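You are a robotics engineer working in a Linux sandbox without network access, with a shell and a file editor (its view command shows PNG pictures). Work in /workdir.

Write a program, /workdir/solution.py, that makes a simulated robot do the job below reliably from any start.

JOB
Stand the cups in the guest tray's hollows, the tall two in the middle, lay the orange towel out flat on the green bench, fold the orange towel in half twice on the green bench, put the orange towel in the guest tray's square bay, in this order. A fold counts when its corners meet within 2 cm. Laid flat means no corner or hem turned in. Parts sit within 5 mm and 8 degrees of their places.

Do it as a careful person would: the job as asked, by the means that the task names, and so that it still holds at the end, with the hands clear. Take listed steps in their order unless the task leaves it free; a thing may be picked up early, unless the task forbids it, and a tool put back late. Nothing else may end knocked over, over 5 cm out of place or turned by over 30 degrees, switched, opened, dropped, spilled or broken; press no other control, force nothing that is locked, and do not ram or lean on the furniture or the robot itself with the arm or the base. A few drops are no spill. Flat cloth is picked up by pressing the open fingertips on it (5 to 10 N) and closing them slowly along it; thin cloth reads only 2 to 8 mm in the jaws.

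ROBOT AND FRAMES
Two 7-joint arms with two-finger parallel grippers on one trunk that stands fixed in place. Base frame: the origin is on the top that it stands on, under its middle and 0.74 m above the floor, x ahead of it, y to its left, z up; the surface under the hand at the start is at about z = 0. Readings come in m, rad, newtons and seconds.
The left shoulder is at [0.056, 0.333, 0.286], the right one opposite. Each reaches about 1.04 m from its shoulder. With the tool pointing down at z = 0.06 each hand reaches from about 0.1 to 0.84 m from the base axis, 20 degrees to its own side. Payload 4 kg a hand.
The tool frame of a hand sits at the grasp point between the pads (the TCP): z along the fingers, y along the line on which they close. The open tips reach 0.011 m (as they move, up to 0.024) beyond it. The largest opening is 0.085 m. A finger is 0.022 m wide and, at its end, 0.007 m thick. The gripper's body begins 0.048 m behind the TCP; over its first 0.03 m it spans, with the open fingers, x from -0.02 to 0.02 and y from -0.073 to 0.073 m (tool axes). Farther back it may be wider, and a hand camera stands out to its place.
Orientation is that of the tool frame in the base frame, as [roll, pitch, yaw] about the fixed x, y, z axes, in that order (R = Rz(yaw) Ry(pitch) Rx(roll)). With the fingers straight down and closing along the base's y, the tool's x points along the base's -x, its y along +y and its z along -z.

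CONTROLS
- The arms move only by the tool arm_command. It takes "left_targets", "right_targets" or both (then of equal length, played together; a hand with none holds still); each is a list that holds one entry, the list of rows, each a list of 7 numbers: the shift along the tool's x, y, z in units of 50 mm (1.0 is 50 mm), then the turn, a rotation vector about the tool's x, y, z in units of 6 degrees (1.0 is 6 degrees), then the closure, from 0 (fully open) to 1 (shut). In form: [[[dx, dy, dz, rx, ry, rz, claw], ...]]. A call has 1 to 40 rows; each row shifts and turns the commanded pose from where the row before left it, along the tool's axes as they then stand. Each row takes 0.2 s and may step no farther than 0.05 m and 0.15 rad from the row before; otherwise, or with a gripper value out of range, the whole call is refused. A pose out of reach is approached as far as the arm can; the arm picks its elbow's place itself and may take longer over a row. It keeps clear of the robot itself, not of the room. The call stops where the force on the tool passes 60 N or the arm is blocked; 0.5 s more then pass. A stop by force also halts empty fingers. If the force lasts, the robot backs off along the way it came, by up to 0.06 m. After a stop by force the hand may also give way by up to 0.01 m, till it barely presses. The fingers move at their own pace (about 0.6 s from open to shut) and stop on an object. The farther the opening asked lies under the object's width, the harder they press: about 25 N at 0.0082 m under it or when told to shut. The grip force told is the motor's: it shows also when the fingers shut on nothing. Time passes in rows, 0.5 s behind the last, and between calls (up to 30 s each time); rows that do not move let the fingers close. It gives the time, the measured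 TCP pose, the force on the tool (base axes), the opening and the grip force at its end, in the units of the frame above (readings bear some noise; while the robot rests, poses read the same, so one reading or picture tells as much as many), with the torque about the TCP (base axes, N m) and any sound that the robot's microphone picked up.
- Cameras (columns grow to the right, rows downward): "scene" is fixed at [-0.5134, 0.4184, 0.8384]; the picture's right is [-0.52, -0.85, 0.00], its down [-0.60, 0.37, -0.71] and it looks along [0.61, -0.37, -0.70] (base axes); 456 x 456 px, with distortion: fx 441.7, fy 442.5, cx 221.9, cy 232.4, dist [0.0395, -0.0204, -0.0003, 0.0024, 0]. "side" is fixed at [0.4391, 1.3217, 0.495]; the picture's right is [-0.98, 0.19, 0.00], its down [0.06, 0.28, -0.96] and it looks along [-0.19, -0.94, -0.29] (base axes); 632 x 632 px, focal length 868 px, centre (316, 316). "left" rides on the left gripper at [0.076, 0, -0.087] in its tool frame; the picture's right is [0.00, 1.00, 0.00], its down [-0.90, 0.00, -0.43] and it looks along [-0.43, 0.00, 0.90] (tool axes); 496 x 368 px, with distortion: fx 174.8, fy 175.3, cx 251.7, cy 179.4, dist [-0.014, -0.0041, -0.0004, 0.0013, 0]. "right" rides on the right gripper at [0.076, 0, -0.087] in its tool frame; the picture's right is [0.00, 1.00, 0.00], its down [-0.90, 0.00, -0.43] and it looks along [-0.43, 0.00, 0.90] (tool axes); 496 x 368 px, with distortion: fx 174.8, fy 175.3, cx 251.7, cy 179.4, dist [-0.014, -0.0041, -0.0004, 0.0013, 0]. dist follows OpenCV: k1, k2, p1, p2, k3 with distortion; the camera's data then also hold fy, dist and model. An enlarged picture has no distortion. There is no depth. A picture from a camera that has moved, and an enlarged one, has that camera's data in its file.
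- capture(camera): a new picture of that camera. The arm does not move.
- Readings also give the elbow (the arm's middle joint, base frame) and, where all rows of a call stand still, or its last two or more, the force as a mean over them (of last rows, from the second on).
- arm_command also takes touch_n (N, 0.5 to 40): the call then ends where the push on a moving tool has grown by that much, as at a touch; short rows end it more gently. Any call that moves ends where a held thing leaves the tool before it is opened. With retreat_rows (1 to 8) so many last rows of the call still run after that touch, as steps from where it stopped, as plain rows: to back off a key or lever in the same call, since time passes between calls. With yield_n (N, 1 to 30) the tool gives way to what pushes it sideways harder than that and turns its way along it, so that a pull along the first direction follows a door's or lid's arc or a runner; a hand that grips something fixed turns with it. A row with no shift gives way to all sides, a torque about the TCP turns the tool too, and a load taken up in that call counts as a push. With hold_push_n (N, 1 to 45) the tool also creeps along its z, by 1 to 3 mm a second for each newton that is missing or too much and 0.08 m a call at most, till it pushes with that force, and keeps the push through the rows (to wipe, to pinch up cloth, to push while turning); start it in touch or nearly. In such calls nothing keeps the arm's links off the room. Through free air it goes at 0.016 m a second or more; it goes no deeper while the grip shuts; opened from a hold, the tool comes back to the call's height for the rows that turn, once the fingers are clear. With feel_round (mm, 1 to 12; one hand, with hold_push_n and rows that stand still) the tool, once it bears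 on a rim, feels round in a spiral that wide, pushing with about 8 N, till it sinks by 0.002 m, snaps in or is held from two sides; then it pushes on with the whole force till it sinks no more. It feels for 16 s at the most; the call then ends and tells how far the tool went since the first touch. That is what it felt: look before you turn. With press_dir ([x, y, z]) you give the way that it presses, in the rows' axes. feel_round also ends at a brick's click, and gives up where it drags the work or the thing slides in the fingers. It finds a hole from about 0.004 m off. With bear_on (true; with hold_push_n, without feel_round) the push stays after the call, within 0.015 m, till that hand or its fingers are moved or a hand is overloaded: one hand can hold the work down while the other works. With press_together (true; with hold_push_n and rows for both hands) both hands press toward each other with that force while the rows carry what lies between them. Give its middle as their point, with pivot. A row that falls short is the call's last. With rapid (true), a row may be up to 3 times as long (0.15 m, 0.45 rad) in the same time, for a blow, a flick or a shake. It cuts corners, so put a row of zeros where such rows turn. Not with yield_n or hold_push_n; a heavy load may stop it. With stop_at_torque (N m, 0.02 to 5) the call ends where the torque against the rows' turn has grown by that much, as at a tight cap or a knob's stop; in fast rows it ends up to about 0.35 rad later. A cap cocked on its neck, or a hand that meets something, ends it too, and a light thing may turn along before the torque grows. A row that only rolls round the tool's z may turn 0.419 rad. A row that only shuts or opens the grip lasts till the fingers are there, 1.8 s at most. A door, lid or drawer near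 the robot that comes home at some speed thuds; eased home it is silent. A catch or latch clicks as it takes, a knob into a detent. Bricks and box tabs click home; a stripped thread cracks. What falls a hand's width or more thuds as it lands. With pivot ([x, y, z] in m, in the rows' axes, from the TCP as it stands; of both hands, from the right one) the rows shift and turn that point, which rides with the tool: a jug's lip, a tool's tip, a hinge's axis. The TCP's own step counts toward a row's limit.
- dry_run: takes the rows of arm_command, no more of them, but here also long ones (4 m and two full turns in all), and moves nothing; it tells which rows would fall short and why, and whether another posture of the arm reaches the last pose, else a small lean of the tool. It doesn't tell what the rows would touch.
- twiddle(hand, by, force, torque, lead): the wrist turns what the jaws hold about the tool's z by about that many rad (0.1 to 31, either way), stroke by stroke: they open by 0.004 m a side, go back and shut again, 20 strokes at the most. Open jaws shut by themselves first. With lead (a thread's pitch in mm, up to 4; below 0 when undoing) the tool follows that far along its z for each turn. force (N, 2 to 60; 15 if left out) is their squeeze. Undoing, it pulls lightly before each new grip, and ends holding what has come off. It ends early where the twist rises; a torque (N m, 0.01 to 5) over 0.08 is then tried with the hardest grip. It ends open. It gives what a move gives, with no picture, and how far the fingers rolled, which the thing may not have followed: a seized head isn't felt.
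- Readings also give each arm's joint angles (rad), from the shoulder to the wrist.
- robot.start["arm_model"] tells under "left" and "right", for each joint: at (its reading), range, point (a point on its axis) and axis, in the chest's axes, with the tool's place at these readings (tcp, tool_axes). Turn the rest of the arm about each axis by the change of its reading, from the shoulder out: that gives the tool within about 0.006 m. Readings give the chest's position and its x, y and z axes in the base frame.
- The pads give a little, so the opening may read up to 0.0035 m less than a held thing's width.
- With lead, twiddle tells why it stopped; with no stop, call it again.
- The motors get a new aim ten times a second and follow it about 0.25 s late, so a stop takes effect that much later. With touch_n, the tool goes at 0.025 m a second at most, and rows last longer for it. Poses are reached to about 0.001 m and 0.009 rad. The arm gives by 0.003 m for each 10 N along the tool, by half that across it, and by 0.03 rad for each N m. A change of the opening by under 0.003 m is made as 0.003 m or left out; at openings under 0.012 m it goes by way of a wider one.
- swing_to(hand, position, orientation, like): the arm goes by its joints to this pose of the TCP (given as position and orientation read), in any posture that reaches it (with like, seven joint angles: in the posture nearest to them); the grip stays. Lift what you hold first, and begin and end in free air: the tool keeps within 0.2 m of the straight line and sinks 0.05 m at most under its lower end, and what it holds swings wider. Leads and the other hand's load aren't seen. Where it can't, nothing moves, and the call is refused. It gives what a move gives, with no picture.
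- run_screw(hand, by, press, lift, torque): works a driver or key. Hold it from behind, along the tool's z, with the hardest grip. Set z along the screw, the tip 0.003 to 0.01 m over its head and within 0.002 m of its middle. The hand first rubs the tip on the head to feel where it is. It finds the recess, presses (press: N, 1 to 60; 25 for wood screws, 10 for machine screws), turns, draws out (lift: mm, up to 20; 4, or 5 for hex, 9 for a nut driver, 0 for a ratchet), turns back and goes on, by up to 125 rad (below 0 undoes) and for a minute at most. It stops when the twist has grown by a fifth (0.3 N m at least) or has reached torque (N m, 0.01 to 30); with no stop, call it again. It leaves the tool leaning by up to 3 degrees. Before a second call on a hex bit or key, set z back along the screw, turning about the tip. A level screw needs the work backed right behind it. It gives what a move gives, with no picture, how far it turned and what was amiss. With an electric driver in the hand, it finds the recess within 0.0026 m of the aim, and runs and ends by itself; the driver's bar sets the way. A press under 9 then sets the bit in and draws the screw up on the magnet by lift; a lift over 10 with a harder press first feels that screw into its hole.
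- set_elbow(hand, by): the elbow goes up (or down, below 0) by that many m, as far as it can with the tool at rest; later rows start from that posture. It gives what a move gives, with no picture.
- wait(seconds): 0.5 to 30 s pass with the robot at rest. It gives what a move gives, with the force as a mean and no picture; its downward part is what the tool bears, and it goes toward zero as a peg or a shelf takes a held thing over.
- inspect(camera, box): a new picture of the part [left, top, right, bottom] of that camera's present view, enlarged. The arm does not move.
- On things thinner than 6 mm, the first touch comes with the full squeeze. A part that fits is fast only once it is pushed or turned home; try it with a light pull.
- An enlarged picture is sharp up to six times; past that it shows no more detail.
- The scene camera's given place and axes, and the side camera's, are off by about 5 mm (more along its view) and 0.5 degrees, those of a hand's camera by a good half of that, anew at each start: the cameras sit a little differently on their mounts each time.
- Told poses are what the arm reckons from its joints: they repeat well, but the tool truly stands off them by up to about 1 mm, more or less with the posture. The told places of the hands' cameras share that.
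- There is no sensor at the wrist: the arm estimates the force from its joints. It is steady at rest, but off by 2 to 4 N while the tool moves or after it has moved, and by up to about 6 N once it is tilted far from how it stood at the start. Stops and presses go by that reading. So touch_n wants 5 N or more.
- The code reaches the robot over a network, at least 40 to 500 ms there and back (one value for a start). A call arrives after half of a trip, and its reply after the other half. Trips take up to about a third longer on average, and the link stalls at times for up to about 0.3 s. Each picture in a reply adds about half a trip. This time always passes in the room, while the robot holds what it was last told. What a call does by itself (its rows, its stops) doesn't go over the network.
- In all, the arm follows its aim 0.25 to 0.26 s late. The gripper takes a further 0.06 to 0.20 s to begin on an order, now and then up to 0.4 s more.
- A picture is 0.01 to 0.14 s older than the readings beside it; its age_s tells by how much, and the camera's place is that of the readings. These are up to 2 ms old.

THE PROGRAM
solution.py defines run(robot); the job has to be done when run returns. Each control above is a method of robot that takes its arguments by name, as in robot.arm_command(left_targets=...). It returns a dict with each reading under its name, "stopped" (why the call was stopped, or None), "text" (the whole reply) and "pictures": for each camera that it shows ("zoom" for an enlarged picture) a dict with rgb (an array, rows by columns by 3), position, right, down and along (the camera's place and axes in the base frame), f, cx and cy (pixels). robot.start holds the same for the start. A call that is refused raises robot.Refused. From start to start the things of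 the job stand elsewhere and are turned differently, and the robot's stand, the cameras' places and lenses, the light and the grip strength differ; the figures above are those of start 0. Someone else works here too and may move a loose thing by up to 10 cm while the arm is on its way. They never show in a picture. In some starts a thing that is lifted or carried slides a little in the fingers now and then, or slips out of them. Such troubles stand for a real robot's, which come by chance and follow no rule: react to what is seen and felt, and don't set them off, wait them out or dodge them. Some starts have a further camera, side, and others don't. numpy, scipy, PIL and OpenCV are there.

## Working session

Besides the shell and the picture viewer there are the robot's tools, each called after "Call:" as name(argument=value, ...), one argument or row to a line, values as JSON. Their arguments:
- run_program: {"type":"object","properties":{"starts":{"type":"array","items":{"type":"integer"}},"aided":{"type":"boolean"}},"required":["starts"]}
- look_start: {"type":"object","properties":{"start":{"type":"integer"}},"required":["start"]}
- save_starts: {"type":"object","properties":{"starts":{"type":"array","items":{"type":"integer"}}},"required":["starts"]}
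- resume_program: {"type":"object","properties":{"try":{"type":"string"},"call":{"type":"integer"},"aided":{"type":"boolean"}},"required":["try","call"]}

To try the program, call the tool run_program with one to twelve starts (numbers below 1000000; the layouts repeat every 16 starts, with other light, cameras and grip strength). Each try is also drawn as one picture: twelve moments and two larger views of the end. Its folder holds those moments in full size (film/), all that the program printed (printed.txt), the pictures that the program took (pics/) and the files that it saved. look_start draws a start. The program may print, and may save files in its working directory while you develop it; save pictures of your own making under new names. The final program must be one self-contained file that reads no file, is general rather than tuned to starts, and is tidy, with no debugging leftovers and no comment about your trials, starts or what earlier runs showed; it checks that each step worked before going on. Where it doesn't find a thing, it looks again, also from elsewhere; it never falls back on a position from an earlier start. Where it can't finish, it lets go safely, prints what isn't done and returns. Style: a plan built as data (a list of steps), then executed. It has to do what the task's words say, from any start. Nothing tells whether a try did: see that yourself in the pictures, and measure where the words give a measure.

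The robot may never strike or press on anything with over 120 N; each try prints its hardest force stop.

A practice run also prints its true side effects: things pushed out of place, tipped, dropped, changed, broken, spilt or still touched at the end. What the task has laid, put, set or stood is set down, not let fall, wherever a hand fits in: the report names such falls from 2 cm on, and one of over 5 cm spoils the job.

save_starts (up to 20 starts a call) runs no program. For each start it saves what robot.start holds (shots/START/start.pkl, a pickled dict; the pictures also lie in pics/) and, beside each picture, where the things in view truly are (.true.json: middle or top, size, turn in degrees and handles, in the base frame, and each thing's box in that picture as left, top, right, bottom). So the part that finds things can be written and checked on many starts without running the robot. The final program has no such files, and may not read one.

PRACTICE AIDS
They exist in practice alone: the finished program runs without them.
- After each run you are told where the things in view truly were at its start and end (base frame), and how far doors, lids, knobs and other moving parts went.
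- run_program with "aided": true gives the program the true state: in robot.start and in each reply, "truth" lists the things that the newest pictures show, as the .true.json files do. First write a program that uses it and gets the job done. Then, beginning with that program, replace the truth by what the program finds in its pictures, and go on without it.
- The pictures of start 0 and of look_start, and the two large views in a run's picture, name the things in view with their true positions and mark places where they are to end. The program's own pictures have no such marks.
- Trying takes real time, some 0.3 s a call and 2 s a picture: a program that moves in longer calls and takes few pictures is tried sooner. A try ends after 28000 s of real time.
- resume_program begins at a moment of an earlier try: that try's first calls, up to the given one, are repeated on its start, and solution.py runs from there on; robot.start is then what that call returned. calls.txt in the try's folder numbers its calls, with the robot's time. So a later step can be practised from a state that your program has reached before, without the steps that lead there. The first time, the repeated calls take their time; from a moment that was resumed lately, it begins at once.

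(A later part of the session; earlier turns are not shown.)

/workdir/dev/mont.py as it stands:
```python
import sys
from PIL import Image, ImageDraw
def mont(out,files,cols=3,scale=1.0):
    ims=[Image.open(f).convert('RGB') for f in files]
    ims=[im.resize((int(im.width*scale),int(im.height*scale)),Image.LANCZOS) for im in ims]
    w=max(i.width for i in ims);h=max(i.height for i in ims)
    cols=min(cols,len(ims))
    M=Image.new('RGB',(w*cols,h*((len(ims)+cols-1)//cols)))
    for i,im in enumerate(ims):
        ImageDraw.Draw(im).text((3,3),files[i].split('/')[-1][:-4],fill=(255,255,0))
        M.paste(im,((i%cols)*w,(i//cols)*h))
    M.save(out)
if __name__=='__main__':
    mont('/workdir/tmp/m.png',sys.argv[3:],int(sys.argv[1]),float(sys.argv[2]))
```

Call:
run_program(
  starts=[0,1,2,3,4,5,6,7,8,9,10,13],
  aided=true,
)

```text
start 0: the program ran to its end; ended at 205 s after 76 calls; force stops 0; side effects: none; picture: runs/010_start0/film.png
truly, at the start (base frame, m): low tasting cup middle [0.213, 0.237, 0.014], turned -147.0 degrees; tall aroma cup middle [0.025, 0.18, 0.025], turned -79.0 degrees; tall aroma cup middle [0.1, 0.132, 0.025], turned 3.0 degrees; low tasting cup middle [0.183, 0.085, 0.014], turned -44.0 degrees; orange towel middle [0.408, -0.195, 0.019], its own corners [[0.423, -0.109, 0.002], [0.378, -0.175, 0.001], [0.329, -0.248, 0.001], [0.531, -0.185, 0.01]], 24% lying open; green bench top [0.345, -0.195, 0.0], turned -90.0 degrees; guest tray's square bay top [0.452, 0.23, 0.006], turned -90.0 degrees; guest tray middle [0.42, 0.23, 0.009], turned -90.0 degrees; red tape gun middle [0.254, 0.552, 0.029], turned 5.0 degrees
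truly, at the end (base frame, m): low tasting cup middle [0.213, 0.237, 0.014], turned -147.0 degrees; tall aroma cup middle [0.025, 0.18, 0.025], turned -79.0 degrees; tall aroma cup middle [0.1, 0.132, 0.025], turned 3.0 degrees; low tasting cup middle [0.183, 0.085, 0.014], turned -44.0 degrees; orange towel middle [0.438, 0.264, 0.019], its own corners [[0.375, 0.239, 0.007], [0.414, 0.257, 0.007], [0.37, 0.211, 0.019], [0.38, 0.198, 0.007]], 24% lying open; green bench top [0.345, -0.195, 0.0], turned -90.0 degrees; guest tray's square bay top [0.452, 0.23, 0.006], turned -90.0 degrees; guest tray middle [0.42, 0.23, 0.009], turned -90.0 degrees; folded teal t-shirt middle [0.33, -0.61, 0.031], turned -89.0 degrees; folded teal t-shirt middle [0.34, -0.606, 0.01], turned -91.0 degrees; teal t-shirt middle [0.629, -0.624, 0.032], its own corners (two of the hem, then the upper outer ends) [[0.611, -0.685, 0.007], [0.605, -0.625, 0.006], [0.609, -0.542, 0.006], [0.662, -0.693, 0.006]], the middle of its top edge [0.649, -0.57, 0.011], 22% lying open; bamboo basket middle [0.62, -0.63, 0.03], turned -90.0 degrees; red tape gun middle [0.254, 0.552, 0.029], turned 5.0 degrees

start 1: the program ran to its end; ended at 13 s after 5 calls; force stops 0; side effects: none; picture: runs/010_start1/film.png
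truly, at the start (base frame, m): low tasting cup middle [0.133, 0.248, 0.014], turned -149.0 degrees; tall aroma cup middle [0.181, -0.034, 0.025], turned 55.0 degrees; tall aroma cup middle [0.242, 0.065, 0.025], turned -85.0 degrees; low tasting cup middle [0.092, 0.129, 0.014], turned 173.0 degrees; orange towel middle [0.336, -0.192, 0.019], its own corners [[0.345, -0.106, 0.002], [0.309, -0.172, 0.001], [0.254, -0.239, 0.002], [0.456, -0.179, 0.016]], 23% lying open; green bench top [0.345, -0.195, 0.0], turned -90.0 degrees; guest tray's square bay top [0.452, 0.23, 0.006], turned -90.0 degrees; guest tray middle [0.42, 0.23, 0.009], turned -90.0 degrees; red tape gun middle [0.254, 0.552, 0.029], turned 5.0 degrees
truly, at the end (base frame, m): low tasting cup middle [0.133, 0.248, 0.014], turned -149.0 degrees; tall aroma cup middle [0.181, -0.034, 0.025], turned 55.0 degrees; tall aroma cup middle [0.242, 0.065, 0.025], turned -85.0 degrees; low tasting cup middle [0.092, 0.129, 0.014], turned 173.0 degrees; orange towel middle [0.336, -0.192, 0.019], its own corners [[0.345, -0.106, 0.002], [0.309, -0.172, 0.001], [0.254, -0.239, 0.002], [0.456, -0.179, 0.016]], 23% lying open; green bench top [0.345, -0.195, 0.0], turned -90.0 degrees; guest tray's square bay top [0.452, 0.23, 0.006], turned -90.0 degrees; folded teal t-shirt middle [0.33, -0.61, 0.031], turned -89.0 degrees; folded teal t-shirt middle [0.34, -0.606, 0.01], turned -91.0 degrees; guest tray middle [0.42, 0.23, 0.009], turned -90.0 degrees
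failed

start 2: the program ran to its end; ended at 97 s after 31 calls; force stops 0; side effects: none; picture: runs/010_start2/film.png
truly, at the start (base frame, m): low tasting cup middle [0.198, 0.125, 0.014], turned -149.0 degrees; tall aroma cup middle [0.091, 0.174, 0.025], turned 32.0 degrees; tall aroma cup middle [0.287, 0.072, 0.025], turned 93.0 degrees; low tasting cup middle [0.204, 0.282, 0.014], turned 76.0 degrees; orange towel middle [0.385, -0.156, 0.018], its own corners [[0.338, -0.055, 0.001], [0.353, -0.145, 0.001], [0.357, -0.294, 0.002], [0.469, -0.095, 0.021]], 23% lying open; green bench top [0.345, -0.195, 0.0], turned -90.0 degrees; guest tray's square bay top [0.452, 0.23, 0.006], turned -90.0 degrees; guest tray middle [0.42, 0.23, 0.009], turned -90.0 degrees; red tape gun middle [0.254, 0.552, 0.029], turned 5.0 degrees
truly, at the end (base frame, m): low tasting cup middle [0.198, 0.125, 0.014], turned -149.0 degrees; tall aroma cup middle [0.091, 0.174, 0.025], turned 32.0 degrees; tall aroma cup middle [0.287, 0.072, 0.025], turned 93.0 degrees; low tasting cup middle [0.204, 0.282, 0.014], turned 76.0 degrees; orange towel middle [0.442, -0.081, 0.004], its own corners [[0.375, 0.055, 0.013], [0.377, -0.213, 0.001], [0.406, -0.218, 0.001], [0.402, 0.043, 0.001]], 52% lying open; green bench top [0.345, -0.195, 0.0], turned -90.0 degrees; guest tray's square bay top [0.452, 0.23, 0.006], turned -90.0 degrees; guest tray middle [0.42, 0.23, 0.009], turned -90.0 degrees; teal t-shirt middle [0.629, -0.624, 0.032], its own corners (two of the hem, then the upper outer ends) [[0.611, -0.685, 0.007], [0.605, -0.625, 0.006], [0.609, -0.542, 0.006], [0.662, -0.693, 0.006]], the middle of its top edge [0.649, -0.57, 0.011], 22%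 lying open; bamboo basket middle [0.62, -0.63, 0.03], turned -90.0 degrees
failed

start 3: the program ran to its end; ended at 102 s after 31 calls; force stops 0; side effects: none; picture: runs/010_start3/film.png
truly, at the start (base frame, m): low tasting cup middle [0.157, 0.306, 0.014], turned 104.0 degrees; tall aroma cup middle [0.23, 0.166, 0.025], turned 24.0 degrees; tall aroma cup middle [0.235, 0.059, 0.025], turned -28.0 degrees; low tasting cup middle [0.072, 0.091, 0.014], turned -93.0 degrees; orange towel middle [0.428, -0.257, 0.017], its own corners [[0.43, -0.169, 0.003], [0.402, -0.239, 0.001], [0.343, -0.33, 0.004], [0.536, -0.221, 0.013]], 25% lying open; green bench top [0.345, -0.195, 0.0], turned -90.0 degrees; guest tray's square bay top [0.452, 0.23, 0.006], turned -90.0 degrees; guest tray middle [0.42, 0.23, 0.009], turned -90.0 degrees; red tape gun middle [0.253, 0.552, 0.029], turned 5.0 degrees; leaflet middle [0.603, 0.775, 0.133], turned -90.0 degrees
truly, at the end (base frame, m): low tasting cup middle [0.157, 0.306, 0.014], turned 104.0 degrees; tall aroma cup middle [0.23, 0.166, 0.025], turned 24.0 degrees; tall aroma cup middle [0.235, 0.059, 0.025], turned -28.0 degrees; low tasting cup middle [0.072, 0.091, 0.014], turned -93.0 degrees; orange towel middle [0.442, -0.081, 0.003], its own corners [[0.379, 0.057, 0.006], [0.373, -0.213, 0.007], [0.378, -0.217, 0.001], [0.382, 0.057, 0.002]], 52% lying open; green bench top [0.345, -0.195, 0.0], turned -90.0 degrees; guest tray's square bay top [0.452, 0.23, 0.006], turned -90.0 degrees; guest tray middle [0.42, 0.23, 0.009], turned -90.0 degrees; teal t-shirt middle [0.629, -0.624, 0.032], its own corners (two of the hem, then the upper outer ends) [[0.611, -0.685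, 0.007], [0.606, -0.625, 0.006], [0.609, -0.542, 0.006], [0.662, -0.693, 0.006]], the middle of its top edge [0.649, -0.57, 0.011], 22% lying open; bamboo basket middle [0.62, -0.63, 0.03], turned -90.0 degrees
failed

start 4: the program ran to its end; ended at 147 s after 60 calls; force stops 0; side effects: none; picture: runs/010_start4/film.png
truly, at the start (base frame, m): low tasting cup middle [0.155, 0.342, 0.014], turned 88.0 degrees; tall aroma cup middle [0.181, 0.006, 0.025], turned 109.0 degrees; tall aroma cup middle [0.198, 0.269, 0.025], turned -162.0 degrees; low tasting cup middle [0.084, 0.056, 0.014], turned 172.0 degrees; orange towel middle [0.407, -0.25, 0.018], its own corners [[0.402, -0.143, 0.001], [0.374, -0.229, 0.001], [0.336, -0.345, 0.019], [0.503, -0.209, 0.019]], 24% lying open; green bench top [0.345, -0.195, 0.0], turned -90.0 degrees; guest tray's square bay top [0.452, 0.23, 0.006], turned -90.0 degrees; guest tray middle [0.42, 0.23, 0.009], turned -90.0 degrees; red tape gun middle [0.253, 0.552, 0.029], turned 5.0 degrees
truly, at the end (base frame, m): low tasting cup middle [0.155, 0.342, 0.014], turned 88.0 degrees; tall aroma cup middle [0.181, 0.006, 0.025], turned 109.0 degrees; tall aroma cup middle [0.198, 0.269, 0.025], turned -162.0 degrees; low tasting cup middle [0.084, 0.056, 0.014], turned 172.0 degrees; orange towel middle [0.446, 0.251, 0.012], its own corners [[0.381, 0.181, 0.007], [0.394, 0.197, 0.015], [0.394, 0.177, 0.011], [0.395, 0.174, 0.01]], 26% lying open; green bench top [0.345, -0.195, 0.0], turned -90.0 degrees; guest tray's square bay top [0.452, 0.23, 0.006], turned -90.0 degrees; guest tray middle [0.42, 0.23, 0.009], turned -90.0 degrees; folded teal t-shirt middle [0.33, -0.61, 0.031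], turned -89.0 degrees; folded teal t-shirt middle [0.34, -0.606, 0.01], turned -91.0 degrees; teal t-shirt middle [0.629, -0.624, 0.032], its own corners (two of the hem, then the upper outer ends) [[0.611, -0.685, 0.007], [0.606, -0.625, 0.006], [0.609, -0.542, 0.006], [0.662, -0.693, 0.006]], the middle of its top edge [0.649, -0.57, 0.011], 22% lying open; bamboo basket middle [0.62, -0.63, 0.03], turned -90.0 degrees; red tape gun middle [0.253, 0.552, 0.029], turned 5.0 degrees

start 5: the program ran to its end; ended at 184 s after 74 calls; force stops 0; side effects: none; picture: runs/010_start5/film.png
truly, at the start (base frame, m): low tasting cup middle [0.167, 0.231, 0.014], turned -67.0 degrees; tall aroma cup middle [0.241, 0.295, 0.025], turned -156.0 degrees; tall aroma cup middle [0.087, 0.063, 0.025], turned 104.0 degrees; low tasting cup middle [0.18, 0.015, 0.014], turned -177.0 degrees; orange towel middle [0.436, -0.2, 0.017], its own corners [[0.408, -0.12, 0.002], [0.406, -0.193, 0.001], [0.377, -0.263, 0.002], [0.547, -0.145, 0.017]], 24% lying open; green bench top [0.345, -0.195, 0.0], turned -90.0 degrees; guest tray's square bay top [0.452, 0.23, 0.006], turned -90.0 degrees; guest tray middle [0.42, 0.23, 0.009], turned -90.0 degrees; red tape gun middle [0.253, 0.552, 0.029], turned 5.0 degrees
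truly, at the end (base frame, m): low tasting cup middle [0.167, 0.231, 0.014], turned -67.0 degrees; tall aroma cup middle [0.241, 0.295, 0.025], turned -156.0 degrees; tall aroma cup middle [0.087, 0.063, 0.025], turned 104.0 degrees; low tasting cup middle [0.18, 0.015, 0.014], turned -177.0 degrees; orange towel middle [0.455, 0.252, 0.015], its own corners [[0.377, 0.204, 0.007], [0.385, 0.234, 0.015], [0.395, 0.182, 0.016], [0.386, 0.186, 0.016]], 27% lying open; green bench top [0.345, -0.195, 0.0], turned -90.0 degrees; guest tray's square bay top [0.452, 0.23, 0.006], turned -90.0 degrees; guest tray middle [0.42, 0.23, 0.009], turned -90.0 degrees; folded teal t-shirt middle [0.33, -0.61, 0.031], turned -89.0 degrees; folded teal t-shirt middle [0.34, -0.606, 0.01], turned -91.0 degrees; teal t-shirt middle [0.629, -0.624, 0.032], its own corners (two of the hem, then the upper outer ends) [[0.611, -0.685, 0.007], [0.606, -0.625, 0.006], [0.609, -0.542, 0.006], [0.662, -0.693, 0.006]], the middle of its top edge [0.649, -0.57, 0.011], 22% lying open; bamboo basket middle [0.62, -0.63, 0.03], turned -90.0 degrees; red tape gun middle [0.253, 0.552, 0.029], turned 5.0 degrees

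start 6: the program ran to its end; ended at 73 s after 29 calls; force stops 0; side effects: guest towel is still touched; picture: runs/010_start6/film.png
truly, at the start (base frame, m): low tasting cup middle [0.107, -0.014, 0.014], turned 161.0 degrees; tall aroma cup middle [0.186, 0.227, 0.025], turned 178.0 degrees; tall aroma cup middle [0.198, 0.129, 0.025], turned 159.0 degrees; low tasting cup middle [0.073, 0.232, 0.014], turned -43.0 degrees; orange towel middle [0.369, -0.172, 0.018], its own corners [[0.337, -0.09, 0.007], [0.342, -0.167, 0.001], [0.315, -0.268, 0.002], [0.453, -0.103, 0.011]], 24% lying open; green bench top [0.295, -0.195, 0.0], turned -90.0 degrees; guest tray's square bay top [0.402, 0.23, 0.006], turned -90.0 degrees; guest tray middle [0.37, 0.23, 0.009], turned -90.0 degrees
truly, at the end (base frame, m): low tasting cup middle [0.107, -0.014, 0.014], turned 161.0 degrees; tall aroma cup middle [0.186, 0.227, 0.025], turned 178.0 degrees; tall aroma cup middle [0.198, 0.129, 0.025], turned 159.0 degrees; low tasting cup middle [0.073, 0.232, 0.014], turned -43.0 degrees; orange towel middle [0.429, -0.076, 0.004], its own corners [[0.363, 0.062, 0.001], [0.367, -0.208, 0.003], [0.377, -0.22, 0.001], [0.379, 0.05, 0.001]], 49% lying open; green bench top [0.295, -0.195, 0.0], turned -90.0 degrees; guest tray's square bay top [0.402, 0.23, 0.006], turned -90.0 degrees; guest tray middle [0.37, 0.23, 0.009], turned -90.0 degrees; teal t-shirt middle [0.579, -0.624, 0.032], its own corners (two of the hem, then the upper outer ends) [[0.561, -0.685, 0.007], [0.555, -0.625, 0.006], [0.559, -0.542, 0.006], [0.612, -0.693, 0.006]], the middle of its top edge [0.599, -0.57, 0.011], 22% lying open; bamboo basket middle [0.57, -0.63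, 0.03], turned -90.0 degrees
failed

start 7: the program ran to its end; ended at 104 s after 41 calls; force stops 0; side effects: none; picture: runs/010_start7/film.png
truly, at the start (base frame, m): low tasting cup middle [0.118, 0.148, 0.014], turned 64.0 degrees; tall aroma cup middle [0.139, 0.065, 0.025], turned -74.0 degrees; tall aroma cup middle [0.193, 0.358, 0.025], turned 88.0 degrees; low tasting cup middle [0.233, 0.195, 0.014], turned 130.0 degrees; orange towel middle [0.408, -0.29, 0.015], its own corners [[0.433, -0.204, 0.003], [0.386, -0.268, 0.001], [0.307, -0.343, 0.002], [0.514, -0.266, 0.001]], 25% lying open; green bench top [0.345, -0.195, 0.0], turned -90.0 degrees; guest tray's square bay top [0.452, 0.23, 0.006], turned -90.0 degrees; guest tray middle [0.42, 0.23, 0.009], turned -90.0 degrees; red tape gun middle [0.253, 0.552, 0.029], turned 5.0 degrees
truly, at the end (base frame, m): low tasting cup middle [0.118, 0.148, 0.014], turned 64.0 degrees; tall aroma cup middle [0.139, 0.065, 0.025], turned -74.0 degrees; tall aroma cup middle [0.193, 0.358, 0.025], turned 88.0 degrees; low tasting cup middle [0.233, 0.195, 0.014], turned 130.0 degrees; orange towel middle [0.444, -0.079, 0.003], its own corners [[0.377, 0.058, 0.002], [0.376, -0.213, 0.002], [0.382, -0.215, 0.001], [0.388, 0.055, 0.001]], 52% lying open; green bench top [0.345, -0.195, 0.0], turned -90.0 degrees; guest tray's square bay top [0.452, 0.23, 0.006], turned -90.0 degrees; guest tray middle [0.42, 0.23, 0.009], turned -90.0 degrees; teal t-shirt middle [0.629, -0.624, 0.032], its own corners (two of the hem, then the upper outer ends) [[0.611, -0.685, 0.007], [0.606, -0.625, 0.006], [0.609, -0.542, 0.006], [0.662, -0.693, 0.006]], the middle of its top edge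 [0.649, -0.57, 0.011], 22% lying open; bamboo basket middle [0.62, -0.63, 0.03], turned -90.0 degrees
failed

start 8: the program ran to its end; ended at 106 s after 36 calls; force stops 0; side effects: none; picture: runs/010_start8/film.png
truly, at the start (base frame, m): low tasting cup middle [0.143, 0.087, 0.014], turned -16.0 degrees; tall aroma cup middle [0.12, 0.219, 0.025], turned -80.0 degrees; tall aroma cup middle [0.179, -0.005, 0.025], turned 155.0 degrees; low tasting cup middle [0.161, 0.307, 0.014], turned 129.0 degrees; orange towel middle [0.356, -0.185, 0.018], its own corners [[0.305, -0.062, 0.001], [0.328, -0.16, 0.001], [0.296, -0.224, 0.001], [0.478, -0.173, 0.006]], 25% lying open; green bench top [0.345, -0.195, 0.0], turned -90.0 degrees; guest tray's square bay top [0.452, 0.23, 0.006], turned -90.0 degrees; guest tray middle [0.42, 0.23, 0.009], turned -90.0 degrees; red tape gun middle [0.254, 0.552, 0.029], turned 5.0 degrees
truly, at the end (base frame, m): low tasting cup middle [0.143, 0.087, 0.014], turned -16.0 degrees; tall aroma cup middle [0.12, 0.219, 0.025], turned -80.0 degrees; tall aroma cup middle [0.179, -0.005, 0.025], turned 155.0 degrees; low tasting cup middle [0.161, 0.307, 0.014], turned 129.0 degrees; orange towel middle [0.464, -0.065, 0.004], its own corners [[0.435, 0.082, 0.005], [0.398, -0.189, 0.011], [0.43, -0.195, 0.001], [0.405, 0.065, 0.015]], 50% lying open; green bench top [0.345, -0.195, 0.0], turned -90.0 degrees; guest tray's square bay top [0.452, 0.23, 0.006], turned -90.0 degrees; guest tray middle [0.42, 0.23, 0.009], turned -90.0 degrees
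failed

start 9: the program ran to its end; ended at 104 s after 36 calls; force stops 0; side effects: none; picture: runs/010_start9/film.png
truly, at the start (base frame, m): low tasting cup middle [0.191, 0.261, 0.014], turned -74.0 degrees; tall aroma cup middle [0.0, 0.462, 0.025], turned 96.0 degrees; tall aroma cup middle [0.106, 0.231, 0.025], turned -10.0 degrees; low tasting cup middle [0.168, 0.39, 0.014], turned 50.0 degrees; orange towel middle [0.414, -0.021, 0.017], its own corners [[0.418, 0.065, 0.002], [0.388, -0.004, 0.001], [0.332, -0.101, 0.004], [0.522, 0.005, 0.018]], 23% lying open; green bench top [0.295, -0.045, 0.0], turned -90.0 degrees; guest tray's square bay top [0.402, 0.38, 0.006], turned -90.0 degrees; red tape gun middle [0.204, 0.702, 0.029], turned 5.0 degrees; guest tray middle [0.37, 0.38, 0.009], turned -90.0 degrees; leaflet middle [0.554, 0.925, 0.133], turned -90.0 degrees
truly, at the end (base frame, m): low tasting cup middle [0.191, 0.261, 0.014], turned -74.0 degrees; tall aroma cup middle [0.0, 0.462, 0.025], turned 96.0 degrees; tall aroma cup middle [0.106, 0.231, 0.025], turned -10.0 degrees; low tasting cup middle [0.168, 0.39, 0.014], turned 50.0 degrees; orange towel middle [0.46, 0.002, 0.002], its own corners [[0.409, 0.148, 0.003], [0.382, -0.124, 0.006], [0.387, -0.13, 0.001], [0.411, 0.143, 0.001]], 52% lying open; green bench top [0.295, -0.045, 0.0], turned -90.0 degrees; guest tray's square bay top [0.402, 0.38, 0.006], turned -90.0 degrees; guest tray middle [0.37, 0.38, 0.009], turned -90.0 degrees; folded teal t-shirt middle [0.29, -0.456, 0.01], turned -91.0 degrees; teal t-shirt middle [0.579, -0.474, 0.032], its own corners (two of the hem, then the upper outer ends) [[0.561, -0.535, 0.007], [0.555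, -0.475, 0.006], [0.559, -0.392, 0.006], [0.612, -0.543, 0.006]], the middle of its top edge [0.599, -0.42, 0.011], 22% lying open; folded teal t-shirt middle [0.28, -0.46, 0.031], turned -89.0 degrees; bamboo basket middle [0.57, -0.48, 0.03], turned -90.0 degrees
failed

start 10: the program ran to its end; ended at 85 s after 32 calls; force stops 0; side effects: none; picture: runs/010_start10/film.png
truly, at the start (base frame, m): low tasting cup middle [0.24, 0.305, 0.014], turned 94.0 degrees; tall aroma cup middle [0.233, 0.245, 0.025], turned -179.0 degrees; tall aroma cup middle [0.215, 0.121, 0.025], turned -152.0 degrees; low tasting cup middle [0.048, 0.151, 0.014], turned 37.0 degrees; orange towel middle [0.375, -0.149, 0.015], its own corners [[0.401, -0.065, 0.002], [0.353, -0.127, 0.001], [0.272, -0.215, 0.001], [0.48, -0.139, 0.002]], 24% lying open; green bench top [0.345, -0.195, 0.0], turned -90.0 degrees; guest tray's square bay top [0.452, 0.23, 0.006], turned -90.0 degrees; guest tray middle [0.42, 0.23, 0.009], turned -90.0 degrees
truly, at the end (base frame, m): low tasting cup middle [0.24, 0.305, 0.014], turned 94.0 degrees; tall aroma cup middle [0.233, 0.245, 0.025], turned -179.0 degrees; tall aroma cup middle [0.215, 0.121, 0.025], turned -152.0 degrees; low tasting cup middle [0.048, 0.151, 0.014], turned 37.0 degrees; orange towel middle [0.44, -0.081, 0.002], its own corners [[0.378, 0.058, 0.01], [0.372, -0.214, 0.002], [0.376, -0.219, 0.001], [0.402, 0.041, 0.001]], 51% lying open; green bench top [0.345, -0.195, 0.0], turned -90.0 degrees; guest tray's square bay top [0.452, 0.23, 0.006], turned -90.0 degrees; guest tray middle [0.42, 0.23, 0.009], turned -90.0 degrees; teal t-shirt middle [0.629, -0.624, 0.032], its own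 corners (two of the hem, then the upper outer ends) [[0.611, -0.685, 0.007], [0.605, -0.625, 0.006], [0.609, -0.542, 0.006], [0.662, -0.693, 0.006]], the middle of its top edge [0.649, -0.57, 0.011], 22% lying open; bamboo basket middle [0.62, -0.63, 0.03], turned -90.0 degrees
failed

start 13: the program ran to its end; ended at 172 s after 67 calls; force stops 0; side effects: none; picture: runs/010_start13/film.png
truly, at the start (base frame, m): low tasting cup middle [0.24, 0.276, 0.014], turned 13.0 degrees; tall aroma cup middle [0.108, 0.136, 0.025], turned 127.0 degrees; tall aroma cup middle [0.174, 0.03, 0.025], turned 34.0 degrees; low tasting cup middle [0.16, 0.224, 0.014], turned 24.0 degrees; orange towel middle [0.418, -0.179, 0.018], its own corners [[0.454, -0.099, 0.002], [0.402, -0.154, 0.001], [0.318, -0.194, 0.003], [0.532, -0.206, 0.01]], 22% lying open; green bench top [0.345, -0.195, 0.0], turned -90.0 degrees; guest tray's square bay top [0.452, 0.23, 0.006], turned -90.0 degrees; guest tray middle [0.42, 0.23, 0.009], turned -90.0 degrees; red tape gun middle [0.254, 0.552, 0.029], turned 5.0 degrees
truly, at the end (base frame, m): low tasting cup middle [0.24, 0.276, 0.014], turned 13.0 degrees; tall aroma cup middle [0.108, 0.136, 0.025], turned 127.0 degrees; tall aroma cup middle [0.174, 0.03, 0.025], turned 34.0 degrees; low tasting cup middle [0.16, 0.224, 0.014], turned 24.0 degrees; orange towel middle [0.455, 0.253, 0.013], its own corners [[0.385, 0.201, 0.007], [0.384, 0.22, 0.013], [0.392, 0.175, 0.007], [0.39, 0.189, 0.007]], 28% lying open; green bench top [0.345, -0.195, 0.0], turned -90.0 degrees; guest tray's square bay top [0.452, 0.23, 0.006], turned -90.0 degrees; guest tray middle [0.42, 0.23, 0.009], turned -90.0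 degrees; folded teal t-shirt middle [0.33, -0.61, 0.031], turned -89.0 degrees; folded teal t-shirt middle [0.34, -0.606, 0.01], turned -91.0 degrees; teal t-shirt middle [0.629, -0.624, 0.032], its own corners (two of the hem, then the upper outer ends) [[0.611, -0.685, 0.007], [0.605, -0.625, 0.006], [0.609, -0.542, 0.006], [0.662, -0.693, 0.006]], the middle of its top edge [0.649, -0.57, 0.011], 22% lying open; bamboo basket middle [0.62, -0.63, 0.03], turned -90.0 degrees; red tape gun middle [0.254, 0.552, 0.029], turned 5.0 degrees
```

```bash
cd /workdir; for k in 0 1 13 2 3 4 5 6 7 8 9 10; do echo == $k; grep -h '^AREA\|^VAR\|^GAPS [12b]\|^HELD\|MISSED\|TRANS\|Trouble\|Error' runs/010_start$k/log.txt | cut -c1-130 | tr '\n' ';' | sed 's/;GAPS/\nGAPS/g; s/;VAR/\nVAR/'; echo; done
```

```text
== 0
HELD [0.0027, 0.0];AREA 0.0189 [0.2071, 0.0905, 0.1652, 0.1942];HELD [0.0086, 0.0023];AREA 0.0537 [0.2456, 0.202, 0.2349, 0.2539];HELD [0.0016, 0.0023];AREA 0.0707 [0.2541, 0.2721, 0.2751, 0.2696];HELD [0.0023, 0.0023];AREA 0.0724 [0.2727, 0.2663, 0.2731, 0.263]
VAR 0 0 0.006 0;HELD [0.002, 0.0023]
GAPS 1 along [380, 377, 381, 386] across [62, 66, -205, -205] 0.49 0.016;HELD [0.0035]
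GAPS 2 along [-39, -30, -76, -73] across [-379, -381, -361, -366] 0.23 0.045;TRANSPORT 0;HELD [0.0059];MISSED
GAPS bay along [257, 277, 229, 216] across [-363, -401, -359, -370] 0.24 0.038;
== 1
    raise Trouble("an arm did not get to its pose");<run_path>.Trouble: an arm did not get to its pose;
== 13
HELD [0.0033, 0.0022];AREA 0.0593 [0.2343, 0.2696, 0.218, 0.2613];HELD [0.0022, 0.0022];AREA 0.0687 [0.2615, 0.2722, 0.2503, 0.265];HELD [0.0022, 0.0022];AREA 0.0717 [0.2738, 0.2666, 0.2623, 0.2668]
VAR 13 0 0.018 0;HELD [0.0022, 0.0022]
GAPS 1 along [387, 388, 392, 392] across [78, -196, -201, 75] 0.51 0.013;HELD [0.0037]
GAPS 2 along [-96, -86, -115, -100] across [-375, -372, -384, -381] 0.27 0.029;TRANSPORT 1;HELD [0.0104]
GAPS bay along [231, 250, 206, 220] across [-368, -365, -377, -373] 0.28 0.04;
== 2
HELD [0.0032, 0.002];AREA 0.0644 [0.2767, 0.2492, 0.2628, 0.2271];HELD [0.0024, 0.0024];AREA 0.0756 [0.2747, 0.2733, 0.2752, 0.2732]
VAR 2 0.55 0.006 0;HELD [0.002, 0.0024];    raise Trouble("an arm did not get to its pose");<run_path>.Trouble: an arm did not get to its pose;
== 3
HELD [0.004, 0.0024];AREA 0.0609 [0.2323, 0.2743, 0.222, 0.2661];HELD [0.002, 0.0024];AREA 0.0749 [0.2718, 0.2715, 0.2739, 0.2741]
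VAR 3 0.55 0.014 0;HELD [0.002, 0.002];    raise Trouble("an arm did not get to its pose");<run_path>.Trouble: an arm did not get to its pose;
== 4
HELD [0.0032, 0.0089];AREA 0.0587 [0.2731, 0.2192, 0.2595, 0.2337];HELD [0.0019, 0.0024];AREA 0.0746 [0.2737, 0.2693, 0.2722, 0.2745]
VAR 4 0 0.006 1;HELD [0.0019, 0.0024]
GAPS 1 along [378, 376, 381, 381] across [55, -220, -223, 53] 0.52 0.009;HELD [0.0032];MISSED
GAPS 2 along [-117, -121, -128, -128] across [-374, -384, -387, -387] 0.27 0.022;TRANSPORT 1;HELD [0.0036];MISSED
GAPS bay along [145, 160, 140, 137] across [-396, -410, -409, -409] 0.26 0.037;
== 5
HELD [0.0036, 0.0];AREA 0.0189 [0.1735, 0.0755, 0.1572, 0.181];HELD [0.0036, 0.0023];AREA 0.0583 [0.2221, 0.27, 0.2156, 0.2668];HELD [0.0023, 0.0023];AREA 0.0716 [0.2768, 0.2597, 0.27, 0.2638];HELD [0.0023, 0.0021];AREA 0.0735 [0.2713, 0.2662, 0.2722, 0.2722]
VAR 5 0 0.018 1;HELD [0.0023, 0.0023]
GAPS 1 along [384, 386, 390, 387] across [56, -217, -217, 55] 0.53 0.011;HELD [0.0032];MISSED
GAPS 2 along [-95, -98, -120, -112] across [-370, -375, -390, -381] 0.27 0.032;TRANSPORT 2;HELD [0.0044];MISSED
GAPS bay along [234, 265, 214, 217] across [-359, -365, -379, -370] 0.27 0.045;
== 6
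HELD [0.0024, 0.0024];AREA 0.0599 [0.2713, 0.2317, 0.2551, 0.2216];HELD [0.0024, 0.002];AREA 0.0717 [0.2646, 0.2668, 0.2686, 0.2702]
VAR 6 0.55 0.006 1;HELD [0.0024, 0.002];    raise Trouble("an arm did not get to its pose");<run_path>.Trouble: an arm did not get to its pose;
== 7
HELD [0.0032, 0.0];AREA 0.0201 [0.206, 0.0567, 0.1801, 0.1826];HELD [0.002, 0.0024];AREA 0.0587 [0.2281, 0.2791, 0.2118, 0.2465];HELD [0.0024, 0.0024];AREA 0.0746 [0.2751, 0.27, 0.2702, 0.2733]
VAR 7 0.55 0.014 1;HELD [0.0024, 0.0024];    raise Trouble("an arm did not get to its pose");<run_path>.Trouble: an arm did not get to its pose;
== 8
HELD [0.0031, 0.002];AREA 0.0607 [0.2529, 0.2704, 0.2001, 0.2664];HELD [0.0023, 0.0023];AREA 0.0715 [0.2729, 0.2634, 0.2655, 0.2735]
VAR 8 0 0.006 2;HELD [0.002, 0.002]
GAPS 1 along [439, 386, 418, 408] across [56, -212, -220, 41] 0.5 0.017;    if len(pinch(rig,together(ways,0),stays,layers))<len(G): note('MISSED');    raise Trouble("an arm did not get to its pose");<run_path>.Trouble: an arm did not get to its pose;
== 9
HELD [0.004, 0.0023];AREA 0.061 [0.2715, 0.2287, 0.2565, 0.2314];HELD [0.0023, 0.0023];AREA 0.0744 [0.272, 0.2723, 0.2715, 0.2722]
VAR 9 0 0.018 2;HELD [0.0023, 0.0023]
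GAPS 1 along [409, 382, 387, 411] across [149, -123, -129, 144] 0.52 0.009;    if len(pinch(rig,together(ways,0),stays,layers))<len(G): note('MISSED');    raise Trouble("an arm did not get to its pose");<run_path>.Trouble: an arm did not get to its pose;
== 10
HELD [0.0073, 0.0025];AREA 0.058 [0.2673, 0.2193, 0.2668, 0.2114];HELD [0.0025, 0.0025];AREA 0.072 [0.268, 0.2656, 0.271, 0.2658]
VAR 10 0.55 0.006 2;HELD [0.0025, 0.0025];    raise Trouble("an arm did not get to its pose");<run_path>.Trouble: an arm did not get to its pose;
```

```bash
cd /workdir; for k in 1 2 6 8 9; do echo == $k; grep '^  t' runs/010_start$k/log.txt | tail -n 1 | cut -c1-520; done; for k in 0 13 4 5; do echo == $k; grep '^GAPS' runs/010_start$k/log.txt | cut -c1-120; done; echo; grep '^  t' runs/010_start13/log.txt | head -n 5 | cut -c1-300; grep -c ' set ' runs/010_start*/log.txt | tr '\n' ' '; python3 dev/mont.py 4 1.0 runs/010_start{0,13,4,5}/v*_fold1.png runs/010_start{0,13,4,5}/v*_fold2.png runs/010_start{0,13,4,5}/v*_bay.png
```

```text
== 1
  t 13.1 arm | l [0.358,-0.1144,0.2305] F[-2.7,-0.8,-2.1] w0.0492 g0.1 ez0.63 q[1.0,0.6,-0.0,1.2,-0.0,1.3,1.0] | r [0.3481,-0.2884,0.1681] F[0.9,-1.6,-0.6] w0.0492 g0.0 ez0.70 q[-0.3,0.2,-0.5,2.2,0.1,0.8,1.7] stopped in row 16 (left hand): the arm was blocked (hand on the other arm); the commanded  {'stops so far': 1}
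== 2
  t 96.9 arm | l [0.5436,0.0353,0.0346] F[0.2,-0.2,0.1] w0.026 g0.1 ez0.39 q[0.4,1.3,-0.1,0.5,-0.1,1.8,1.1] | r [0.5451,-0.1941,0.0332] F[0.2,0.0,0.7] w0.0265 g0.0 ez0.44 q[0.1,1.2,-0.3,0.9,0.1,1.6,1.3] stopped in row 5 (left hand): the arm was blocked (forearm on something outside); the comm {'the left forearm leant on something, up to 52 N': '', 'hardest press of base, trunk or arm so far': '68 N', 'stops so far': 1}
== 6
  t 72.6 arm | l [0.4957,0.0339,0.0344] F[0.5,0.0,0.6] w0.0024 g27.6 ez0.45 q[0.5,1.2,0.2,0.9,-0.4,1.6,1.2] | r [0.4878,-0.1941,0.0363] F[-2.6,-0.3,0.8] w0.002 g26.0 ez0.50 q[0.3,1.0,0.1,1.2,-0.2,1.4,1.4] stopped in row 2 (left hand): the arm was blocked (forearm on something outside); the comm {'the right forearm leant on something, up to 108 N': '', 'hardest press of base, trunk or arm so far': '127 N', 'stops so far': 1}
== 8
  t 105.8 arm | l [0.4497,-0.0427,0.2066] F[0.1,-0.2,-0.5] w0.0644 g0.0 ez0.60 q[0.8,0.7,0.2,1.2,-0.2,1.4,-0.4] | r [0.4522,-0.18,0.1592] F[-0.2,4.0,-0.1] w0.0632 g0.1 ez0.65 q[0.2,0.5,-0.1,1.7,0.0,1.1,1.0] stopped in row 29 (left hand): the arm was blocked; the commanded pose is now the measured {'stops so far': 1}
== 9
  t 104.0 arm | l [0.4624,0.0429,0.1636] F[-0.4,1.3,0.7] w0.0571 g0.0 ez0.60 q[0.7,0.7,0.2,1.3,-0.2,1.4,0.1] | r [0.4469,-0.0733,0.1303] F[0.6,-0.8,1.6] w0.0604 g0.2 ez0.65 q[0.6,0.5,-0.0,1.8,0.0,0.8,2.1] stopped in row 27 (left hand): the arm was blocked (hand on the other arm); the commanded  {'stops so far': 1}
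== 0
GAPS hang along [357, 354, 340, 365] across [59, 64, -204, -198] 0.12 0.148
GAPS near along [379, 372, 368, 384] across [61, 65, -202, -204] 0.44 0.032
GAPS laid along [381, 377, 377, 386] across [63, 67, -205, -205] 0.48 0.019
GAPS opened along [380, 375, 378, 386] across [62, 66, -205, -205] 0.5 0.016
GAPS wiped along [380, 377, 381, 386] across [62, 66, -205, -205] 0.49 0.016
GAPS 1 along [380, 377, 381, 386] across [62, 66, -205, -205] 0.49 0.016
GAPS hang along [-116, -110, -158, -142] across [-385, -393, -364, -377] 0.08 0.148
GAPS near along [-119, -107, -162, -150] across [-385, -384, -375, -379] 0.21 0.046
GAPS laid along [-105, -94, -137, -132] across [-381, -382, -365, -372] 0.22 0.034
GAPS opened along [-93, -84, -129, -126] across [-382, -385, -362, -367] 0.23 0.027
GAPS wiped along [-39, -30, -76, -73] across [-379, -381, -361, -366] 0.23 0.045
GAPS 2 along [-39, -30, -76, -73] across [-379, -381, -361, -366] 0.23 0.045
GAPS hang along [176, 200, 151, 153] across [-377, -409, -364, -372] 0.11 0.192
GAPS near along [219, 242, 175, 195] across [-365, -400, -361, -368] 0.23 0.053
GAPS laid along [237, 255, 194, 195] across [-363, -400, -363, -368] 0.22 0.041
GAPS opened along [237, 255, 193, 194] across [-363, -400, -362, -367] 0.23 0.043
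GAPS wiped along [257, 277, 229, 216] across [-363, -401, -359, -370] 0.24 0.038
GAPS bay along [257, 277, 229, 216] across [-363, -401, -359, -370] 0.24 0.038
== 13
GAPS hang along [360, 347, 365, 363] across [75, -191, -197, 72] 0.11 0.147
GAPS near along [367, 365, 375, 379] across [79, -194, -199, 75] 0.47 0.041
GAPS laid along [381, 382, 391, 392] across [78, -195, -201, 75] 0.48 0.031
GAPS opened along [381, 382, 392, 392] across [78, -195, -201, 75] 0.51 0.019
GAPS wiped along [387, 388, 392, 392] across [78, -196, -201, 75] 0.51 0.013
GAPS 1 along [387, 388, 392, 392] across [78, -196, -201, 75] 0.51 0.013
GAPS hang along [-132, -167, -124, -133] across [-383, -395, -386, -386] 0.08 0.147
GAPS near along [-97, -127, -117, -103] across [-374, -374, -388, -379] 0.21 0.057
GAPS laid along [-98, -112, -111, -102] across [-375, -370, -386, -380] 0.22 0.046
GAPS opened along [-98, -113, -111, -102] across [-375, -370, -386, -380] 0.24 0.039
GAPS wiped along [-96, -86, -115, -100] across [-375, -372, -384, -381] 0.27 0.029
GAPS 2 along [-96, -86, -115, -100] across [-375, -372, -384, -381] 0.27 0.029
GAPS hang along [194, 176, 185, 192] across [-379, -369, -372, -378] 0.09 0.177
GAPS near along [232, 218, 196, 220] across [-366, -368, -371, -372] 0.22 0.07
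GAPS laid along [232, 230, 206, 220] across [-367, -372, -377, -373] 0.23 0.057
GAPS opened along [231, 231, 206, 220] across [-368, -370, -377, -373] 0.25 0.048
GAPS wiped along [231, 250, 206, 220] across [-368, -365, -377, -373] 0.28 0.04
GAPS bay along [231, 250, 206, 220] across [-368, -365, -377, -373] 0.28 0.04
== 4
GAPS hang along [353, 354, 367, 364] across [55, -218, -220, 51] 0.1 0.147
GAPS near along [360, 360, 375, 375] across [54, -219, -222, 53] 0.48 0.032
GAPS laid along [375, 375, 381, 381] across [55, -220, -223, 53] 0.5 0.02
GAPS opened along [375, 375, 381, 381] across [55, -220, -223, 53] 0.53 0.013
GAPS wiped along [378, 376, 381, 381] across [55, -220, -223, 53] 0.52 0.009
GAPS 1 along [378, 376, 381, 381] across [55, -220, -223, 53] 0.52 0.009
GAPS hang along [-115, -158, -128, -115] across [-371, -378, -384, -381] 0.08 0.141
GAPS near along [-118, -149, -138, -133] across [-371, -380, -381, -383] 0.23 0.052
GAPS laid along [-117, -138, -137, -129] across [-373, -382, -384, -387] 0.24 0.04
GAPS opened along [-117, -138, -136, -129] across [-373, -383, -384, -387] 0.26 0.037
GAPS wiped along [-117, -121, -128, -128] across [-374, -384, -387, -387] 0.27 0.022
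GAPS 2 along [-117, -121, -128, -128] across [-374, -384, -387, -387] 0.27 0.022
GAPS hang along [98, 89, 96, 95] across [-392, -408, -400, -409] 0.1 0.172
GAPS near along [142, 130, 129, 129] across [-392, -415, -403, -407] 0.2 0.051
GAPS laid along [146, 146, 142, 138] across [-396, -421, -409, -409] 0.21 0.04
GAPS opened along [145, 143, 140, 137] across [-396, -416, -408, -409] 0.24 0.039
GAPS wiped along [145, 160, 140, 137] across [-396, -410, -409, -409] 0.26 0.037
GAPS bay along [145, 160, 140, 137] across [-396, -410, -409, -409] 0.26 0.037
== 5
GAPS hang along [359, 351, 363, 365] across [54, -215, -216, 52] 0.08 0.147
GAPS near along [365, 367, 377, 373] across [56, -217, -216, 54] 0.46 0.043
GAPS laid along [380, 380, 390, 387] across [57, -217, -217, 56] 0.46 0.03
GAPS opened along [380, 380, 390, 387] across [57, -217, -217, 55] 0.5 0.015
GAPS wiped along [384, 386, 390, 387] across [56, -217, -217, 55] 0.53 0.011
GAPS 1 along [384, 386, 390, 387] across [56, -217, -217, 55] 0.53 0.011
GAPS hang along [-122, -178, -128, -125] across [-375, -388, -383, -381] 0.1 0.137
GAPS near along [-99, -158, -128, -117] across [-370, -388, -390, -380] 0.23 0.06
GAPS laid along [-98, -141, -125, -116] across [-369, -386, -388, -380] 0.24 0.05
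GAPS opened along [-98, -141, -125, -116] across [-369, -386, -387, -380] 0.26 0.045
GAPS wiped along [-95, -98, -120, -112] across [-370, -375, -390, -381] 0.27 0.032
GAPS 2 along [-95, -98, -120, -112] across [-370, -375, -390, -381] 0.27 0.032
GAPS hang along [205, 190, 198, 201] across [-365, -374, -380, -372] 0.1 0.147
GAPS near along [236, 227, 207, 212] across [-359, -366, -376, -370] 0.21 0.063
GAPS laid along [235, 241, 212, 217] across [-359, -365, -377, -369] 0.22 0.053
GAPS opened along [234, 239, 211, 216] across [-359, -364, -377, -369] 0.24 0.043
GAPS wiped along [234, 265, 214, 217] across [-359, -365, -379, -370] 0.27 0.045
GAPS bay along [234, 265, 214, 217] across [-359, -365, -379, -370] 0.27 0.045

  t 6.1 swi | l [0.372,0.2703,0.3108] F[-1.0,0.3,1.1] w0.0851 g0.1 ez0.71 q[0.2,0.0,0.0,1.8,0.0,1.3,2.1] | r [0.3659,-0.0871,0.3436] F[0.0,0.0,0.0] w0.0851 g0.0 ez0.70 q[0.4,0.2,-0.3,1.5,0.1,1.4,2.4]  
  t 8.8 arm | l [0.372,0.2702,0.3111] F[-1.1,0.2,1.3] w0.0851 g0.0 ez0.71 q[0.2,0.0,0.0,1.8,0.0,1.3,2.1] | r [0.3996,-0.36,0.2507] F[0.1,0.5,-0.2] w0.0851 g0.0 ez0.70 q[-0.1,0.1,-0.0,1.9,0.0,1.1,2.7]  
  t 12.4 arm | l [0.4366,-0.1204,0.3412] F[-0.8,0.0,-0.8] w0.0851 g0.0 ez0.60 q[0.8,0.7,-0.2,0.7,0.2,1.7,2.2] | r [0.3996,-0.3599,0.2508] F[0.0,0.6,0.0] w0.0851 g0.1 ez0.70 q[-0.1,0.1,-0.0,1.9,0.0,1.1,2.7]  
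  t 17.1 arm | l [0.5038,-0.2106,0.1033] F[-0.5,-0.8,0.2] w0.0337 g0.0 ez0.45 q[0.9,1.2,0.1,0.5,-0.1,1.5,0.5] | r [0.3441,-0.2065,0.1027] F[0.4,0.2,0.6] w0.0337 g0.2 ez0.68 q[0.4,0.4,-0.0,2.2,0.0,0.6,1.1]  
  t 18.6 arm | l [0.5042,-0.2107,0.0253] F[-0.9,1.4,5.8] w0.034 g1.1 ez0.42 q[0.9,1.2,0.1,0.6,-0.1,1.3,0.5] | r [0.3452,-0.2066,0.0249] F[-1.2,-1.8,9.3] w0.0344 g1.5 ez0.64 q[0.4,0.6,0.0,2.3,-0.0,0.2,1.1]  
runs/010_start0/log.txt:1 runs/010_start1/log.txt:1 runs/010_start10/log.txt:1 runs/010_start13/log.txt:0 runs/010_start2/log.txt:0 runs/010_start3/log.txt:0 runs/010_start4/log.txt:3 runs/010_start5/log.txt:1 runs/010_start6/log.txt:1 runs/010_start7/log.txt:1 runs/010_start8/log.txt:1 runs/010_start9/log.txt:1 
```

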